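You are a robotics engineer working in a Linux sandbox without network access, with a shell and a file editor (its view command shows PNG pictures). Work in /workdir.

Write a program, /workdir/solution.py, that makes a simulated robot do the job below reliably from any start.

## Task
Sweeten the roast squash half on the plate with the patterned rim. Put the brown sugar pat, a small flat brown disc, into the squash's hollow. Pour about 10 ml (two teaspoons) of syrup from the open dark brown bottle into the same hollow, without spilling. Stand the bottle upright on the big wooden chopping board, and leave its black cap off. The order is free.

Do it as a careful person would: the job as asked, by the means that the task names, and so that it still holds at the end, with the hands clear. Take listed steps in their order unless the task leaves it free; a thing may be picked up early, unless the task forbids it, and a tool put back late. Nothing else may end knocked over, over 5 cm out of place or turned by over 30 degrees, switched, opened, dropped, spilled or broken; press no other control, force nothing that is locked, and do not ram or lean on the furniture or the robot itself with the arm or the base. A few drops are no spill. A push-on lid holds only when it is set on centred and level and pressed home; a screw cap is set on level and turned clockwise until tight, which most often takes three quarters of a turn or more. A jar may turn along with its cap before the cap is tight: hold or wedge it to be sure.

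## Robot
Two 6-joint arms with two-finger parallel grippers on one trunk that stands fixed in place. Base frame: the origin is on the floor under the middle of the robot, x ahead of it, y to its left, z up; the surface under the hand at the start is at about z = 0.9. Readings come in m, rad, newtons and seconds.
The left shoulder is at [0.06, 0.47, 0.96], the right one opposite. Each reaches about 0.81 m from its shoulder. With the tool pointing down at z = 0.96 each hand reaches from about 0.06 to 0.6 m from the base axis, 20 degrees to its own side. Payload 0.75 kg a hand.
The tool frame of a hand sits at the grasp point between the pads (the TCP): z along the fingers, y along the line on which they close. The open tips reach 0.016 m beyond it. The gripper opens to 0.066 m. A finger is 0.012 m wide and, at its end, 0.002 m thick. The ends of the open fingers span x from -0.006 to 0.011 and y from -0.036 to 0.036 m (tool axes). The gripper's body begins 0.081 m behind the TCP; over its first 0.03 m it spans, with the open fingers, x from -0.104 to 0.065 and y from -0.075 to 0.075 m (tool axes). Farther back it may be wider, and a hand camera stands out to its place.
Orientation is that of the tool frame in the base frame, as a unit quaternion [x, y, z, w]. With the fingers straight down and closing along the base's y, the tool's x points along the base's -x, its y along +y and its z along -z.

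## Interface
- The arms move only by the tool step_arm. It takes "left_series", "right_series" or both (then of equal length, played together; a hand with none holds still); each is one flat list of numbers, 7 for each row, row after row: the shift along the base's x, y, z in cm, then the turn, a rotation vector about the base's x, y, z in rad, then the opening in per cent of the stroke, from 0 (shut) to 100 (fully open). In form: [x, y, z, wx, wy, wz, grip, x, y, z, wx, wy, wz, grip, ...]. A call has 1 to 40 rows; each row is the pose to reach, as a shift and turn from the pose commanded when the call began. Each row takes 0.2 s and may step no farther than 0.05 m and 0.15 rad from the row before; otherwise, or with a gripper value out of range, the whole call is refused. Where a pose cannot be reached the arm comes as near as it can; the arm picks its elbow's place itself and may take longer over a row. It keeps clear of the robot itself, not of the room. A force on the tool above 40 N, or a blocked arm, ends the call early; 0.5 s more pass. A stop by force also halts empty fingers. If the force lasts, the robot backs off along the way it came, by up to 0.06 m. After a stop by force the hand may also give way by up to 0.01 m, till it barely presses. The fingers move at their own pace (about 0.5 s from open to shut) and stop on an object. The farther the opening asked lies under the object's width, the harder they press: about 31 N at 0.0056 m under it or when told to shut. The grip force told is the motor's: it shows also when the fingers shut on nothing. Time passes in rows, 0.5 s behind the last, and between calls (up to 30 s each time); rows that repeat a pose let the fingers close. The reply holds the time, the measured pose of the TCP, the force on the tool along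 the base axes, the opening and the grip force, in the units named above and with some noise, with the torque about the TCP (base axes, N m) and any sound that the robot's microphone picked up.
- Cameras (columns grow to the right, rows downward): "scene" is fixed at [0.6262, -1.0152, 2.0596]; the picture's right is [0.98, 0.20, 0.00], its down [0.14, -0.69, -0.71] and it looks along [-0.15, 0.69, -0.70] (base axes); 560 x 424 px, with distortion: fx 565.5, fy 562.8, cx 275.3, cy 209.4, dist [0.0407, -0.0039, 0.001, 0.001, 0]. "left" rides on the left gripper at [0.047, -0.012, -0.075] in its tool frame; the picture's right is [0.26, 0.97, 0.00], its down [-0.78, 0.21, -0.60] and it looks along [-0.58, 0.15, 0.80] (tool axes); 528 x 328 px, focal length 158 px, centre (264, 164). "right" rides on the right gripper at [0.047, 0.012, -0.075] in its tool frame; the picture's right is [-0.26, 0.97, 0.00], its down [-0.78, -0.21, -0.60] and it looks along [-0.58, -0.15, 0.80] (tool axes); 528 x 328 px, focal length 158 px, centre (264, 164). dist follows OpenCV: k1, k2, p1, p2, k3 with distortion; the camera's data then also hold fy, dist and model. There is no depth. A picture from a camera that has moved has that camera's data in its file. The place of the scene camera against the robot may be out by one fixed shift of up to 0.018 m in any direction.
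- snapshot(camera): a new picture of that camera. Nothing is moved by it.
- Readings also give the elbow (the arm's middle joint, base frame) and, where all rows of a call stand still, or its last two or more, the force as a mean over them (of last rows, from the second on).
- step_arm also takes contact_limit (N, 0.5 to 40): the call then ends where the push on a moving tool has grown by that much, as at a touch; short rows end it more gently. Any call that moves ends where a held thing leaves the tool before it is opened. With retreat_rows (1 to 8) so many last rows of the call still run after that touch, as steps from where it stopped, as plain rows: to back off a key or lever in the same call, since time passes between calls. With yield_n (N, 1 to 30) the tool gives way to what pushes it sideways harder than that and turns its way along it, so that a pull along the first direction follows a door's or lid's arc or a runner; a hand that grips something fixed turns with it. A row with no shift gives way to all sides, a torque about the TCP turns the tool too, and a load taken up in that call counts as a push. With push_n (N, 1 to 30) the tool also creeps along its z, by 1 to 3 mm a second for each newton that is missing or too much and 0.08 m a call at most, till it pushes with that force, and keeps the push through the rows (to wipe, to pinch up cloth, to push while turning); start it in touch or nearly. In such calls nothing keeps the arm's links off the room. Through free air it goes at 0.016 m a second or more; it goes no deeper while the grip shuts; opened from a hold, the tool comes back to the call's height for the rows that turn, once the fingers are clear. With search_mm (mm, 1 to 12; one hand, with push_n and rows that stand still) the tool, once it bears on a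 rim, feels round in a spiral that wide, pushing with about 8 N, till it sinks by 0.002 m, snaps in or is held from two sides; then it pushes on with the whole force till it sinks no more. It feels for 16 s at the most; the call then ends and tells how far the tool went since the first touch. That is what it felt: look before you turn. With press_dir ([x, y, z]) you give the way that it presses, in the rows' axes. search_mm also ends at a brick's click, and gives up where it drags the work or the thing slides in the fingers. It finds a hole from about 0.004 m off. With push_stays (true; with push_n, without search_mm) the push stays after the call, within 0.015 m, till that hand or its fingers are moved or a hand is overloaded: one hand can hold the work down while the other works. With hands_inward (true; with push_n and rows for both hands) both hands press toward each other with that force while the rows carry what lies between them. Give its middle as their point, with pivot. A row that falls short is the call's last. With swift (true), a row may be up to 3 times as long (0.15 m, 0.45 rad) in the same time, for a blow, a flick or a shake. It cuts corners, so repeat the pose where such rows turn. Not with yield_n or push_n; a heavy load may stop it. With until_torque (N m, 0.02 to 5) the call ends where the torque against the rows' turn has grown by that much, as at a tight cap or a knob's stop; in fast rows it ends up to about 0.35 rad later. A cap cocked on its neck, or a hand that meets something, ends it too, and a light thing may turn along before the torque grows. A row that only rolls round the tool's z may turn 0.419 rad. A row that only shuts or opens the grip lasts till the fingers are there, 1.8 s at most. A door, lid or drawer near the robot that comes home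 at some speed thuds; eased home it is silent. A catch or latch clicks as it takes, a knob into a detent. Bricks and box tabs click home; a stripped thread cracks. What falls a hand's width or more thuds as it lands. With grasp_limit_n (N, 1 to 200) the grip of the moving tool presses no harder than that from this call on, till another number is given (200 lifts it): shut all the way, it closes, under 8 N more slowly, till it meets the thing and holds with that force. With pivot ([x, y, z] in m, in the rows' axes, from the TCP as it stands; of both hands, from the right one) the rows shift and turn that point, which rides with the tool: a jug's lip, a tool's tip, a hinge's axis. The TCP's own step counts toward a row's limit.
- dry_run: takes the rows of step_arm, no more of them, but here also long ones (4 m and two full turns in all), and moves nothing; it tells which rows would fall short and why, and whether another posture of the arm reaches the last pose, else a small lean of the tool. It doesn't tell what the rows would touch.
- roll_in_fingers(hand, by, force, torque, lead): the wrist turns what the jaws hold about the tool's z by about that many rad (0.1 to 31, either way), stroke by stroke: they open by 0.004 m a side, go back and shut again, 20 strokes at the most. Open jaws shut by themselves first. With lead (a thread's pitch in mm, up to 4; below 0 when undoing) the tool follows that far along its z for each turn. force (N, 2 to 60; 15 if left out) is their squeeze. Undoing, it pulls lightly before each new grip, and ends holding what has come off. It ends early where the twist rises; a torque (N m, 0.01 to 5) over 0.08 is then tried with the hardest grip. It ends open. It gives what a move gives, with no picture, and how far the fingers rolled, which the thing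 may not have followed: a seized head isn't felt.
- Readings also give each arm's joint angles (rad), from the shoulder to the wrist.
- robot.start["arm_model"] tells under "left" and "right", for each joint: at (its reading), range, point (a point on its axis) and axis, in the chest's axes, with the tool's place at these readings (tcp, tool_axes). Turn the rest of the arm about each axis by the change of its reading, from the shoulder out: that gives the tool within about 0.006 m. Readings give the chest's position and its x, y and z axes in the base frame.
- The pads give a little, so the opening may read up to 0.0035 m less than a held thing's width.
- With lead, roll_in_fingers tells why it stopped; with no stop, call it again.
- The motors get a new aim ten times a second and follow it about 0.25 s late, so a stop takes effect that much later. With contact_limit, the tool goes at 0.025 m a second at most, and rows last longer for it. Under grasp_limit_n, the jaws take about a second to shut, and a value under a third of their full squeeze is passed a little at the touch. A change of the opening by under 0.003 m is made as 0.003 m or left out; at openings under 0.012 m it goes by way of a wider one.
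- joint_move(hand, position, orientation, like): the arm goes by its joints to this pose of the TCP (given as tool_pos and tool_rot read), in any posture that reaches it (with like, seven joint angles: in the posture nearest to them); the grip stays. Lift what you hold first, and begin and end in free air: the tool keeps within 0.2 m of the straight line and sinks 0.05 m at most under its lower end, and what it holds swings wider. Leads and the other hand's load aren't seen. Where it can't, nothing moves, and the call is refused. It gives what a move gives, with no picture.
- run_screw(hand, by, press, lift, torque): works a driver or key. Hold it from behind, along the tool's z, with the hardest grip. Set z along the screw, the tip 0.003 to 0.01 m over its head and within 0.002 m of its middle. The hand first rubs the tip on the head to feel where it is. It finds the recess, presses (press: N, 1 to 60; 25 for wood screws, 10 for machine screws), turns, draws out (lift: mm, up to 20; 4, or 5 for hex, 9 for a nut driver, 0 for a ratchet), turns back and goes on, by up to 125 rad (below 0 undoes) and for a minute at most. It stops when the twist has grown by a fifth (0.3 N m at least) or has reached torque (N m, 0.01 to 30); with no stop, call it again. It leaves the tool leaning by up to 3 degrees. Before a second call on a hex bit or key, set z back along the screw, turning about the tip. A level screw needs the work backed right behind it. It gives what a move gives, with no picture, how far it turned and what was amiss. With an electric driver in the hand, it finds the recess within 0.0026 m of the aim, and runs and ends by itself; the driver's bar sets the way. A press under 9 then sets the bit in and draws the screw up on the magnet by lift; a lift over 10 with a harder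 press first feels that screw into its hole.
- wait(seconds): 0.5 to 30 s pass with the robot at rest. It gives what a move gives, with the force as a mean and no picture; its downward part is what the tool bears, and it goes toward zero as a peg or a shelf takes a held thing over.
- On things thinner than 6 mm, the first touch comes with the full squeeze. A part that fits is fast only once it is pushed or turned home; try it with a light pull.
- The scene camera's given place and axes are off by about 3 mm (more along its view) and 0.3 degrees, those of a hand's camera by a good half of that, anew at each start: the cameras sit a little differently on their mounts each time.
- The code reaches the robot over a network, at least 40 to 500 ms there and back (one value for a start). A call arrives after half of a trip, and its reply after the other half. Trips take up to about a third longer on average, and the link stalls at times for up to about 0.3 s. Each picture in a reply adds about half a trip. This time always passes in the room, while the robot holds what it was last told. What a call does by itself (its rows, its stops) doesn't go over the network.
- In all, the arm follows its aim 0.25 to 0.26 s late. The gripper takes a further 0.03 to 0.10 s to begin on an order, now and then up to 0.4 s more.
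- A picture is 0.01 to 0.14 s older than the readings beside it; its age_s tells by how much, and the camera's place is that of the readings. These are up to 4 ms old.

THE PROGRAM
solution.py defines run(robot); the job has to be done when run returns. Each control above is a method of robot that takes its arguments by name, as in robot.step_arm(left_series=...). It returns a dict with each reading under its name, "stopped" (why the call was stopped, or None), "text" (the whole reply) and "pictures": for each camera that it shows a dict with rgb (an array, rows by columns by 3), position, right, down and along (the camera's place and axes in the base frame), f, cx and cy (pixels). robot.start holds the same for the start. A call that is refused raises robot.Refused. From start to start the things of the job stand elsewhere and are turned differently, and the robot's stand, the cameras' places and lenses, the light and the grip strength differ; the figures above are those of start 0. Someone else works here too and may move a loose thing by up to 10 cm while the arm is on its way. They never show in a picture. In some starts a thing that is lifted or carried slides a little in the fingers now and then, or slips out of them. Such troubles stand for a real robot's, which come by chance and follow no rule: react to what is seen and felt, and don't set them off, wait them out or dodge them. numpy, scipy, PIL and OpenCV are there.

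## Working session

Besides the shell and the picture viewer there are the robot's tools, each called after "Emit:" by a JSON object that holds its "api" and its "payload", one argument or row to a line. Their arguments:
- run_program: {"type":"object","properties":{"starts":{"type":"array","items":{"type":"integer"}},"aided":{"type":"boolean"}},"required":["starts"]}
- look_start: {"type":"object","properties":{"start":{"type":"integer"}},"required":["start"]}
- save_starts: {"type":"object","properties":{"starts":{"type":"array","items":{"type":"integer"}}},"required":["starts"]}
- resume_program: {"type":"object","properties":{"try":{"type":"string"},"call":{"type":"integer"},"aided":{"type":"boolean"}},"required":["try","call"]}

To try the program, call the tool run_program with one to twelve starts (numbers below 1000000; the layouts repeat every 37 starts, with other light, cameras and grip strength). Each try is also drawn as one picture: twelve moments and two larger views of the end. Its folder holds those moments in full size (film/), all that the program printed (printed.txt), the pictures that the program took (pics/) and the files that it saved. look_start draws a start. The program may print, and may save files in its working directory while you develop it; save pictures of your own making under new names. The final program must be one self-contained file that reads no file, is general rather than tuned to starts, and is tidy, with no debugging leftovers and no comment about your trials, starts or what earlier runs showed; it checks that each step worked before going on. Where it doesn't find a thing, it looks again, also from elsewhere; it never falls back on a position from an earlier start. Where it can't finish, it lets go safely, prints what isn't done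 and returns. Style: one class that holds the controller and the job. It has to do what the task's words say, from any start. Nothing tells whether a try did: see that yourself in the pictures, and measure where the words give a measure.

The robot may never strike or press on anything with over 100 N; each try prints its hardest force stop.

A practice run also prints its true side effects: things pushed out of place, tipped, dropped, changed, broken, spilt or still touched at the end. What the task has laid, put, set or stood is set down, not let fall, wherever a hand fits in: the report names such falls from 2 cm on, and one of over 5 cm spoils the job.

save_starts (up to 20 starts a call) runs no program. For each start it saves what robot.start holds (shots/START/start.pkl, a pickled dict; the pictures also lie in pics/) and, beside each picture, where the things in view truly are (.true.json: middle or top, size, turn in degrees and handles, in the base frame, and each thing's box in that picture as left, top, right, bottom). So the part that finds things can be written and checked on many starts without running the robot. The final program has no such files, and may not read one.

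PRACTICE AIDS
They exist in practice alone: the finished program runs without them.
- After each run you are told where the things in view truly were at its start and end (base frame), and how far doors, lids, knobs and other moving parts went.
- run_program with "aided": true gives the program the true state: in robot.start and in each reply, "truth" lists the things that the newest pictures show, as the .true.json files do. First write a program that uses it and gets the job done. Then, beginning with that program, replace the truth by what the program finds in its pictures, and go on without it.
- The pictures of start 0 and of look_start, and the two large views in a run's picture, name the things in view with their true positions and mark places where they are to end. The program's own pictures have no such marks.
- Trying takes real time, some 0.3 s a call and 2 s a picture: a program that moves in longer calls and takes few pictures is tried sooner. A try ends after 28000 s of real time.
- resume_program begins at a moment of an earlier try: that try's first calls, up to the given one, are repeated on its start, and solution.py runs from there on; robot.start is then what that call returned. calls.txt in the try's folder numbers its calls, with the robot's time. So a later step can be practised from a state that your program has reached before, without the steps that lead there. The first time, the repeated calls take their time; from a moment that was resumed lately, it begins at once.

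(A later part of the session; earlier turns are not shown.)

View /workdir/dev/m0.png

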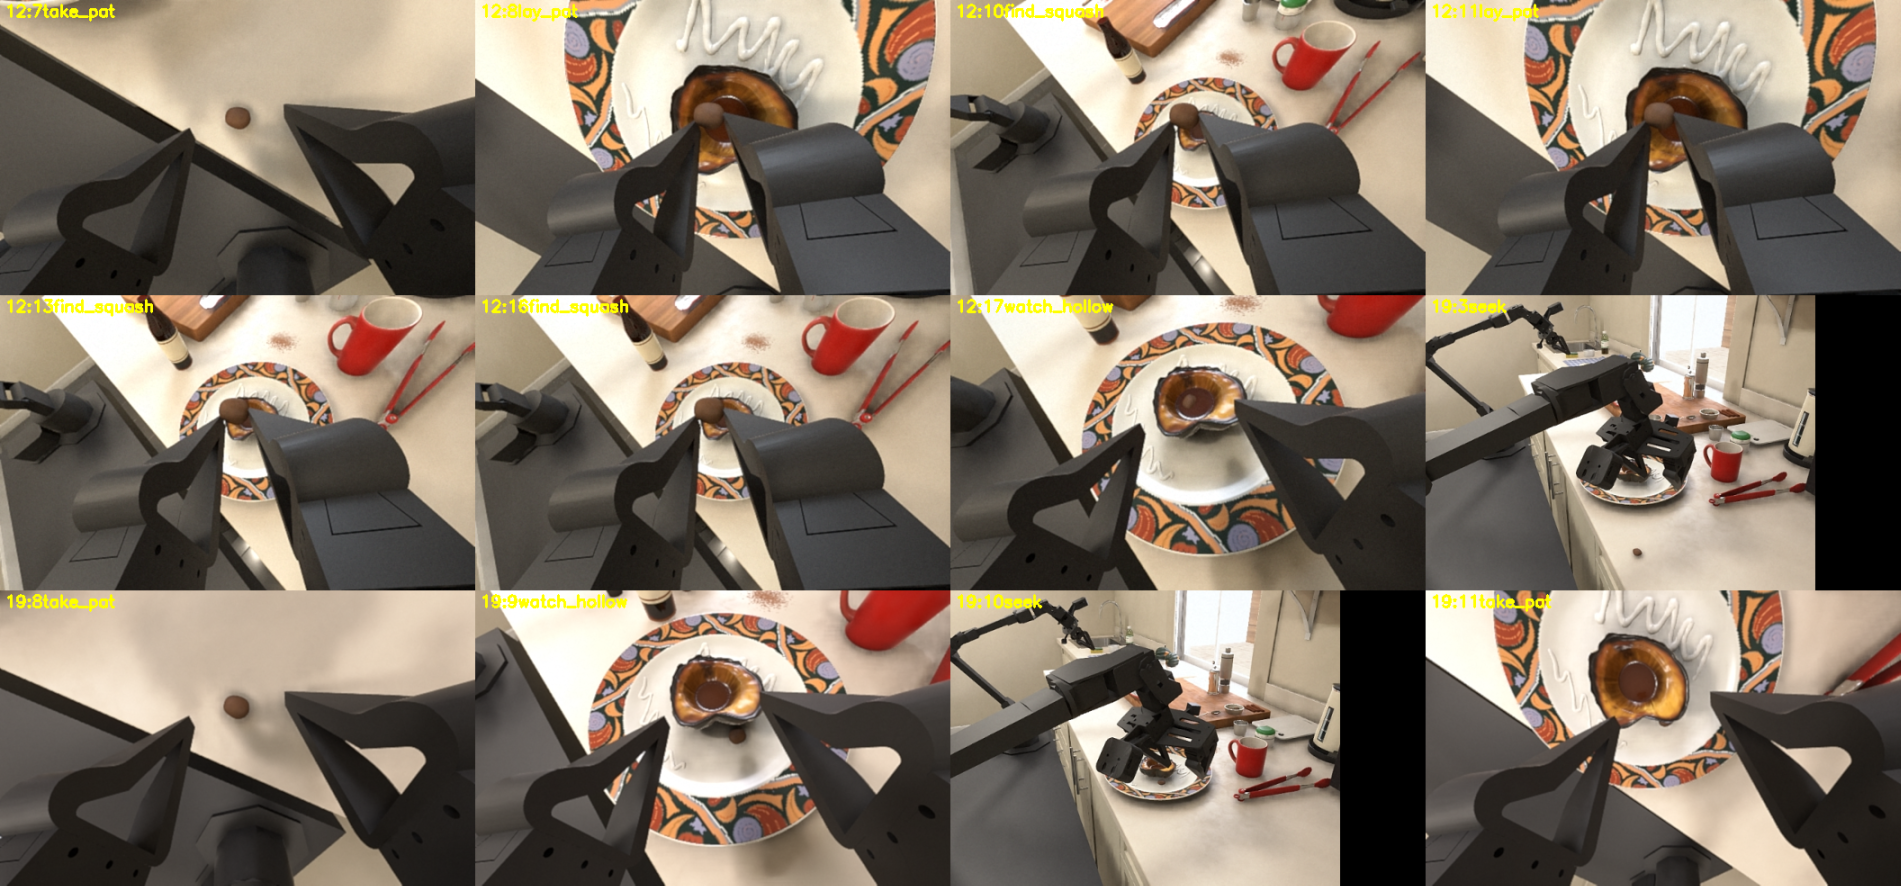

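```bash
cd /workdir; wc -l dev/core.py; sed -n 1,420p dev/core.py
```

```text
1002 dev/core.py
"""Sweeten a roast squash half: lay the sugar pat in its hollow, pour syrup on it, stand the bottle on the board."""
from contextlib import suppress
from types import SimpleNamespace

import cv2
import numpy as np
from scipy.spatial.transform import Rotation

UP = np.array([0.0, 0.0, 1.0])
DEG = np.pi / 180

# The robot (metres; tool frame where it concerns a hand).
SHOULDER = {"left": np.array([0.06, 0.47, 0.96]), "right": np.array([0.06, -0.47, 0.96])}
LENS_PLACE = {"left": np.array([0.047, -0.0124, -0.0755]), "right": np.array([0.047, 0.0124, -0.0755])}
LENS_AXES = {
    "left": np.array([[0.2555, 0.9668, 0], [-0.7763, 0.205, -0.596], [-0.5762, 0.1525, 0.803]]),
    "right": np.array([[-0.2555, 0.9668, 0], [-0.7763, -0.205, -0.596], [-0.5762, -0.1525, 0.803]]),
}
WRIST_REACH, HAND_LENGTH = 0.585, 0.2
PARK = {"left": np.array([0.35, 0.47, 1.2, 43 * DEG, 0]), "right": np.array([0.3, -0.4, 1.13, 65 * DEG, 170 * DEG])}
LOOKOUTS = ((0.32, 15 * DEG), (0.32, 50 * DEG), (0.44, 30 * DEG), (0.44, 60 * DEG))  # reach, bearing toward the middle
STROKE = 0.066
TIP = np.array([0.004, 0.0, 0.016])
# Finger shapes as (x, distance outward from the pad, z): two convex pieces, and the edges that the camera sees.
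FINGER_PIECES = (
    np.array([[0, 0, 16.5], [9, 0, 16.5], [9, 2, 16.5], [0, 2, 16.5], [-14, 0, -55], [18, 0, -60],
              [14, 26, -30], [-8, 26, -30]]) / 1000,
    np.array([[14, 24, -28], [-12, 24, -28], [15, 38, -32], [-14, 40, -32], [17, 43, -60], [-20, 45, -55],
              [-20, 0, -55], [18, 0, -70], [-30, 45, -80], [-30, 0, -80]]) / 1000,
)
FINGER_EDGES = np.array([[[8.4, 4.1, 13.7], [12.7, 12.5, -6.8]], [[6.8, 0, 15.7], [2.2, 0, 15.7]],
                         [[-2.0, 0, 12.2], [-15.9, 3.8, -26.4]]]) / 1000

# The things (metres; heights from what each stands on).
COUNTER = 0.9
PLATE_BAND = ((0.1146, 0.0177), (0.1498, 0.026))  # radius and height of the pattern's inner and outer border
PLATE_PROFILE = np.array([[80, 7], [115, 18], [150, 26], [153, 26], [156, 0]]) / 1000  # radius, height
BOTTLE_PROFILE = np.array([[0, 27.8], [88, 27.8], [100, 26.2], [110, 23.3], [120, 18.6], [130, 13.4],
                           [135, 12.5], [150, 12.5]]) / 1000  # height, radius
BOTTLE_HEIGHT, NECK = BOTTLE_PROFILE[-1]
BOTTLE_RADIUS = BOTTLE_PROFILE[0, 1]
LABEL = (0.027, 0.085)
GRASP_HEIGHT = 0.05
PAT_RADIUS, PAT_HEIGHT = 0.0098, 0.009
HOLLOW_FLOOR = 0.019
GLAZE_RADIUS, GLAZE_LEVEL = 0.0225, 0.024  # the glossy film that the hollow holds from roasting
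HOLLOW_FLARE = 0.85  # growth of the hollow's radius with height
BOARD_TOP = 0.038
CARRY_HEIGHT = COUNTER + BOARD_TOP + 0.052  # of the bottle's foot
POUR_HEIGHT = 0.095  # of the hand over the hollow's floor
POUR_PITCH = 4 * DEG
DOSE = 10.0  # ml
MAP_STEP = 0.004


class Unfinished(Exception):
    """A step of the job could not be done."""


class SquashJob:
    def __init__(self, robot):
        self.robot = robot
        self.state = robot.start
        self.grip = {hand: 100.0 for hand in SHOULDER}
        self.command = {hand: self.pose(hand) for hand in SHOULDER}
        self.lens_shift = {hand: np.zeros(3) for hand in SHOULDER}
        self.lean = {hand: np.zeros(3) for hand in SHOULDER}  # true minus read turn, about the arm's own axes
        self.plate = self.hollow = None
        self.survey = None  # the left camera's view of the board
        self.held = None  # the bottle's foot and axis in the left tool frame
        self.origin = {}  # where each hand took what it holds
        self.unsweetened = None  # what the hollow held before the pouring, in ml

    # ------------------------------------------------------------------ geometry

    @staticmethod
    def unit(v):
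        return v / np.maximum(np.linalg.norm(v, axis=-1, keepdims=True), 1e-12)

    @staticmethod
    def turn(vector):
        return Rotation.from_rotvec(vector).as_matrix()

    @classmethod
    def outward(cls, hand, point):
        """The level direction from the hand's shoulder to the point."""
        return cls.unit((point[:3] - SHOULDER[hand]) * [1, 1, 0])

    @classmethod
    def bearing(cls, hand, point):
        """The arm's own axes at this point: outward, to the left and up."""
        out = cls.outward(hand, point)
        return np.column_stack([out, np.cross(UP, out), UP])

    @classmethod
    def axes(cls, hand, pose):
        """Tool axes of a pose (x, y, z, pitch, roll): the fingers lie in the arm's upright plane."""
        out = cls.outward(hand, pose)
        z = out * np.cos(pose[3]) - UP * np.sin(pose[3])
        y = np.cross(UP, out)
        return np.column_stack([np.cross(y, z), y, z]) @ cls.turn(UP * pose[4])

    def true_axes(self, hand, pose):
        return self.turn(self.bearing(hand, pose) @ self.lean[hand]) @ self.axes(hand, pose)

    @classmethod
    def steepest(cls, hand, point, limit):
        """The steepest pitch up to the limit at which the hand reaches the point with some bend left in the elbow."""
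        for pitch in np.arange(limit, 0, -DEG):
            wrist = point - HAND_LENGTH * (cls.outward(hand, point) * np.cos(pitch) - UP * np.sin(pitch))
            if np.linalg.norm(wrist - SHOULDER[hand]) < WRIST_REACH:
                break
        return pitch

    # ------------------------------------------------------------------ motion

    def pose(self, hand):
        """The pose (x, y, z, pitch, roll) that the motors read."""
        place = np.array(self.state[hand + "_tool_pos"])
        axes = Rotation.from_quat(self.state[hand + "_tool_rot"]).as_matrix()
        pitch = np.arctan2(-axes[2, 2], axes[:, 2] @ self.outward(hand, place))
        rest = self.axes(hand, np.r_[place, pitch, 0]).T @ axes
        return np.r_[place, pitch, np.arctan2(rest[1, 0], rest[0, 0])]

    def swing(self, hand, pose):
        """Go through free air by the joints; this also makes the commanded pose exactly known."""
        quaternion = Rotation.from_matrix(self.axes(hand, pose)).as_quat()
        self.state = self.robot.joint_move(hand=hand, position=pose[:3].tolist(), orientation=quaternion.tolist())
        self.command[hand] = self.pose(hand) if self.state["stopped"] else np.array(pose)

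    def play(self, hand, poses, **options):
        """Command these poses, one a row. Returns why the arm stopped, or None."""
        for first in range(0, len(poses), 40):
            start = self.command[hand]
            back = self.axes(hand, start).T
            rows = []
            for pose in poses[first:first + 40]:
                turn = Rotation.from_matrix(self.axes(hand, pose) @ back).as_rotvec()
                rows += np.r_[(pose[:3] - start[:3]) * 100, turn, self.grip[hand]].tolist()
            self.state = self.robot.step_arm(**{hand + "_series": rows}, **options)
            self.command[hand] = np.array(pose)
            if self.state["stopped"]:
                self.command[hand] = self.pose(hand)
                return self.state["stopped"]
        return None

    def path(self, hand, start, goal, speed, spin=0.5):
        """Rows from start to goal that ease in and out; speed in m/s, spin in rad/s."""
        step = goal - start
        swept = np.linalg.norm(self.outward(hand, goal) - self.outward(hand, start)) * 1.3
        seconds = max(np.linalg.norm(step[:3]) / speed, (np.hypot(step[3], step[4]) + swept) / spin)
        count = int(seconds * 1.3 / 0.2) + 1
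        share = np.arange(1, count + 1) / count
        return list(start + np.outer(share - 0.3 * np.sin(2 * np.pi * share) / (2 * np.pi), step))

    def move(self, hand, goal, speed=0.15, spin=0.5, within=0.004, tries=4):
        """Bring the read pose to the goal; the soft joints' error is taken out in a few more calls."""
        start = self.command[hand]
        stopped = self.play(hand, self.path(hand, start, start + goal - self.pose(hand), speed, spin))
        for _ in range(tries):
            error = goal - self.pose(hand)
            if stopped or np.linalg.norm(error * [1, 1, 1, 0.1, 0.1]) < within:
                break
            stopped = self.play(hand, [self.command[hand] + np.clip(0.8 * error, -0.02, 0.02)])
        if stopped:
            raise Unfinished(stopped)

    def shift(self, hand, back, up, speed=0.06):
        """Move the hand toward its shoulder and upward."""
        pose = self.pose(hand)
        self.move(hand, pose + np.r_[up * UP - back * self.outward(hand, pose), 0, 0], speed, within=0.01, tries=3)

    def touch_down(self, hand, height):
        """Lower the fingertips till they touch what lies at about this height of the hand."""
        for _ in range(8):
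            before = self.pose(hand)[2]
            rows = [self.command[hand] - [0, 0, drop, 0, 0] for drop in np.arange(0.001, before - height + 0.016, 0.001)]
            stopped = rows and self.play(hand, rows, contact_limit=4)
            self.note("touch", stopped, before, self.pose(hand)[2], height, self.state[hand + "_force"])
            if not stopped or before - 0.0008 < self.pose(hand)[2] < height + 0.007:
                break

    def set_down(self, hand, goal, slack=0.016):
        """Lower the hand till its load stands. Friction holds the joints at times, so only a lasting halt counts."""
        height, idle = self.pose(hand)[2], 0
        while height > goal[2] - slack and idle < 0.045:
            near = height < goal[2] + slack
            if near and idle > 0.01:
                self.play(hand, [self.command[hand] + [0, 0, 0.008, 0, 0]])
                return
            step = (0 if near else 0.4) * (goal - self.pose(hand))
            step[2] = -0.004 if near else -0.008
            if self.play(hand, [self.command[hand] + step / 2, self.command[hand] + step]):
                break
            idle -= step[2]
            if self.pose(hand)[2] < height - 0.002:
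                height, idle = self.pose(hand)[2], 0
            self.note("down", self.pose(hand) - goal, idle, self.state[hand + "_force"])
        raise Unfinished("the load did not come to stand")

    def set_grip(self, hand, width, **options):
        self.grip[hand] = float(np.clip(100 * width / STROKE, 0, 100))
        self.play(hand, [self.command[hand]] * 3, **options)
        return self.state[hand + "_gripper_width"]

    # ------------------------------------------------------------------ cameras

    def view(self, name, picture):
        """A picture with its camera's pose; for a hand also the tool's pose and where the fingers hide the room."""
        u, _, v = np.linalg.svd(np.array([picture["right"], picture["down"], picture["along"]]))
        view = SimpleNamespace(
            name=name, rgb=np.asarray(picture["rgb"], np.float32), eye=np.array(picture["position"], float), axes=u @ v,
            focal=np.array([picture["f"], picture.get("fy", picture["f"])]), dist=picture.get("dist"),
            centre=np.array([picture["cx"], picture["cy"]]) - 0.5, clear=np.ones(picture["rgb"].shape[:2], np.uint8))
        if name == "scene":
            return view
        view.tool = view.axes.T @ LENS_AXES[name]
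        view.tcp = view.eye - view.tool @ LENS_PLACE[name]
        view.eye += view.tool @ self.lens_shift[name]
        for side in (-1, 1):
            for piece in FINGER_PIECES:
                points = (piece + [0, self.state[name + "_gripper_width"] / 2, 0]) * [1, side, 1]
                self.hide(view, view.tcp + points @ view.tool.T, 5)
        view.lean = np.zeros(3)
        self.tip_view(view)
        return view

    def look(self, name):
        return self.view(name, self.robot.snapshot(camera=name)["pictures"][name])

    def tip_view(self, view):
        """Turn a hand's view about its TCP to the lean now known for that hand."""
        turn = self.turn(self.bearing(view.name, view.tcp) @ (self.lean[view.name] - view.lean))
        view.lean = self.lean[view.name]
        view.eye = view.tcp + turn @ (view.eye - view.tcp)
        view.axes = view.axes @ turn.T
        view.tool = turn @ view.tool

    def hide(self, view, points, margin):
        """Leave the outline of these points, and some pixels round it, out of all searches."""
        hull = cv2.convexHull(np.clip(self.project(view, points), -5000, 5000).astype(np.int32))
        cv2.fillPoly(view.clear, [hull], 0)
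        cv2.polylines(view.clear, [hull], True, 0, 2 * margin + 1)

    @staticmethod
    def project(view, points):
        local = (points - view.eye) @ view.axes.T
        flat = local[..., :2] / np.maximum(local[..., 2:], 1e-3)
        if view.dist is not None:
            k1, k2, p1, p2, k3 = view.dist
            x, y = flat[..., 0], flat[..., 1]
            r = np.minimum(x * x + y * y, 2)
            gain = 1 + r * (k1 + r * (k2 + r * k3))
            flat = np.stack([x * gain + 2 * p1 * x * y + p2 * (r + 2 * x * x),
                             y * gain + p1 * (r + 2 * y * y) + 2 * p2 * x * y], -1)
        return flat * view.focal + view.centre

    @staticmethod
    def sample(image, pixels, smooth=True):
        """Image values at an array of pixels (rows by columns by 2); zero outside."""
        pixels = np.clip(pixels, -10, 2000).astype(np.float32)
        mode = cv2.INTER_LINEAR if smooth else cv2.INTER_NEAREST
        return np.concatenate([cv2.remap(image, pixels[i:i + 30000], None, mode) for i in range(0, len(pixels), 30000)])

    @staticmethod
    def blur(image, sigma):
        return cv2.GaussianBlur(image, (0, 0), sigma)

    @staticmethod
    def grid(centre, spans, step):
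        ticks = [np.arange(-round(span / step), round(span / step) + 1) * step for span in spans]
        return centre + np.stack(np.meshgrid(*ticks), -1).reshape(-1, 3)

    def overhead(self, view, centre, span, step):
        """A level square as the view shows it: its points, their colours, and whether each is in sight."""
        points = self.grid(centre, (span, span, 0), step)
        points = points.reshape(2 * round(span / step) + 1, -1, 3)
        pixels = self.project(view, points)
        return points, self.sample(view.rgb, pixels), self.sample(view.clear, pixels, False) > 0

    @staticmethod
    def ground(tones):
        """The usual tone of the paler of these points."""
        return np.median(tones[tones[:, 1] >= np.percentile(tones[:, 1], 55)], 0)

    # ------------------------------------------------------------------ fitting outlines to pictures
    # An outline is a set of points on a thing's edges, each with the normal of the plane through the eye and the
    # edge. The normal points to the brighter side.

    def edge_pixels(self, view, outline):
        points, normals = outline
        return self.project(view, points), self.unit(normals @ view.axes[:2].T)

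    def contrast(self, view, shade, outline, gap):
        """For each of many outlines: how much brighter the picture is on the side that should be, point by point."""
        pixels, across = self.edge_pixels(view, outline)
        sides = [pixels + gap * across, pixels - gap * across]
        bright, dark = (self.sample(shade, side) for side in sides)
        seen = self.sample(view.clear, sides[0], False) & self.sample(view.clear, sides[1], False)
        return (bright - dark) / (bright + dark + 20) * seen, seen

    def nearest_edges(self, view, shade, outline, reach):
        """Where each point's edge really lies, within reach pixels; and whether there is one."""
        pixels, across = self.edge_pixels(view, outline)
        steps = np.arange(-reach - 1.5, reach + 1.6, 0.5)
        lines = pixels[:, None] + steps[:, None] * across[:, None]
        values = self.sample(self.blur(shade, 0.5 + reach / 10), lines)
        rise, steps = values[:, 4:] - values[:, :-4], steps[2:-2]
        best = np.argmax((rise * np.exp(-0.3 * (steps / reach) ** 2))[:, 1:-1], 1) + 1
        a, b, c = (rise[np.arange(len(best)), best + k] for k in (-1, 0, 1))
        offset = steps[best] + 0.5 * np.clip(0.5 * (a - c) / np.minimum(a - 2 * b + c, -1e-6), -1, 1)
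        seen = self.sample(view.clear, lines, False).all(1)
        return pixels + offset[:, None] * across, across, seen, seen & (b > 10)

    def align(self, view, shade, model, spread, reaches):
        """Find the numbers, near zero by the given spread, for which model(numbers) lies on the picture's edges.

        Returns them with the share of the visible points that have an edge, and the number of such points."""
        spread = np.array(spread)
        numbers = np.zeros(len(spread))
        for reach in reaches:
            targets, across, seen, found = self.nearest_edges(view, shade, model(numbers), reach)

            def misses(trial):
                return ((self.project(view, model(trial)[0]) - targets) * across).sum(1)

            for _ in range(4):
                miss = misses(numbers)
                slopes = np.column_stack([(misses(numbers + 0.01 * step) - miss) / 0.01 for step in np.diag(spread)])
                weighted = slopes.T * found / (1 + (3 * miss / reach) ** 2) / reach
                numbers = numbers - spread * np.linalg.solve(weighted @ slopes + np.eye(len(spread)),
                                                             weighted @ miss + numbers / spread)
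        slack = np.maximum(0.0009 * view.focal[0] / np.linalg.norm(model(numbers)[0] - view.eye, axis=1), 1)
        hits = np.sum(found & (np.abs(misses(numbers)) < slack))
        return numbers, hits / max(seen.sum(), 1), hits

    def fit_round(self, view, shade, outline_of, foot, axis, shift, tilt, reaches):
        """Fit a round thing's place and axis, trusting the guess by shift (m) and tilt (rad)."""
        first = self.unit(np.cross(axis, view.axes[0] + 0.3 * view.axes[2]))
        sideways = np.array([first, np.cross(axis, first)])

        def placed(numbers):
            return foot + numbers[:3], self.unit(axis + numbers[3:] @ sideways)

        numbers, share, hits = self.align(view, shade, lambda n: outline_of(view.eye, *placed(n)),
                                          np.r_[np.ones(3) * shift, tilt, tilt], reaches)
        foot, axis = placed(numbers)
        return SimpleNamespace(foot=foot, axis=axis, share=share, hits=hits)

    def circle_outline(self, eye, centre, axis, radius, count, sign):
        """A circle that is brighter outside (sign 1) or inside (sign -1)."""
        first = self.unit(np.cross(axis, [1.0, 0, 0]))
        angles = np.arange(count)[:, None] * 2 * np.pi / count
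        radial = np.cos(angles) * first + np.sin(angles) * np.cross(axis, first)
        points = centre[..., None, :] + radius * radial
        return points, sign * np.cross(points - eye, np.cross(axis, radial))

    def plate_outline(self, eye, foot, axis, count=120):
        rings = [self.circle_outline(eye, foot + height * axis, axis, radius, count, sign)
                 for (radius, height), sign in zip(PLATE_BAND, (-1, 1))]
        return tuple(np.concatenate(part, -2) for part in zip(*rings))

    def bottle_outline(self, eye, foot, axis, count=16):
        """The label's lower and upper border, the mouth's rim, and both flanks of the dark glass."""
        arc = np.linspace(-0.85, 0.85, count)
        flank = np.r_[np.linspace(0.007, 0.023, count // 3), np.linspace(0.09, 0.146, count)]
        heights = np.r_[np.repeat(LABEL, count), np.full(count // 2, BOTTLE_HEIGHT), flank, flank]
        round_by = np.r_[arc, arc, arc[::2], np.ones(len(flank)), -np.ones(len(flank))]
        ring = np.r_[np.ones(count), -np.ones(count), np.ones(count // 2), np.zeros(2 * len(flank))]
        radii = np.interp(heights, *BOTTLE_PROFILE.T)
        slopes = (np.interp(heights + 0.002, *BOTTLE_PROFILE.T) - np.interp(heights - 0.002, *BOTTLE_PROFILE.T)) / 0.004
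        to_eye = eye - foot
        above = (to_eye @ axis)[..., None]
        distance = np.linalg.norm(to_eye - above * axis, axis=-1, keepdims=True) + 1e-6
        front = ((to_eye - above * axis) / distance)[..., None, :]
        angles = round_by * np.arccos(np.clip((radii + slopes * (above - heights)) / distance, -1, 1))
        angles = angles + np.pi * ((heights == BOTTLE_HEIGHT) & (above > BOTTLE_HEIGHT))
        radial = np.cos(angles)[..., None] * front + np.sin(angles)[..., None] * np.cross(axis, front)
        points = foot[..., None, :] + heights[:, None] * axis + radii[:, None] * radial
        planes = np.cross(points - eye, np.cross(axis, radial))
        planes *= (np.sign(planes @ axis) * ring)[..., None]
        return points, np.where(ring[:, None] == 0, radial - slopes[:, None] * axis, planes)

    # ------------------------------------------------------------------ finding things

    def calibrate_lens(self, view):
        """Measure how a hand's camera sits on its mount, from the edges of the open fingers."""
        points, normals = [], []
        for side in (-1, 1):
            for (start, end), count in zip((FINGER_EDGES + [0, STROKE / 2, 0]) * [1, side, 1], (12, 6, 12)):
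                normal = np.cross(start - LENS_PLACE[view.name], end - start)
                normal *= np.sign(normal @ (start - [0.003, side * (STROKE / 2 + 0.004), 0]))
                points += list(np.linspace(start, end, count))
                normals += [normal] * count
        points, normals = np.array(points), np.array(normals) @ view.tool.T
        whole = SimpleNamespace(**{**vars(view), "clear": np.ones_like(view.clear)})
        shift, share, _ = self.align(whole, view.rgb.max(2), lambda n: (view.tcp + (points - n) @ view.tool.T, normals),
                                     [0.002] * 3, (8, 5, 3, 2))
        if share > 0.6:
            self.lens_shift[view.name] = self.lens_shift[view.name] + shift
        return share > 0.6

    def level_view(self, view, found):
        """A thing known to stand upright tells how the hand truly leans: correct the view and the thing's place."""
        error = np.cross(found.axis, UP)
        self.lean[view.name] = view.lean + error @ self.bearing(view.name, view.tcp)
        self.tip_view(view)
        found.foot = view.tcp + self.turn(error) @ (found.foot - view.tcp)
        found.axis = UP

    def find_plate(self, view, near, span, least=70):
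        """The middle of the plate's foot, or None; at least so many points of its pattern's borders must be seen."""
        shade = view.rgb.min(2)
        scale = view.focal[0] / np.linalg.norm(near - view.eye)
        feet = self.grid(near, (span, span, 0), 0.008)
        score, _ = self.contrast(view, self.blur(shade, 0.004 * scale), self.plate_outline(view.eye, feet, UP, 72),
                                 0.009 * scale)
        foot = feet[np.argmax(np.minimum(score, 0.25).sum(1))]
        if view.name == "scene":
            found = self.fit_round(view, shade, self.plate_outline, foot, UP, 0.012, 0.005, (5, 3, 2, 2))
```

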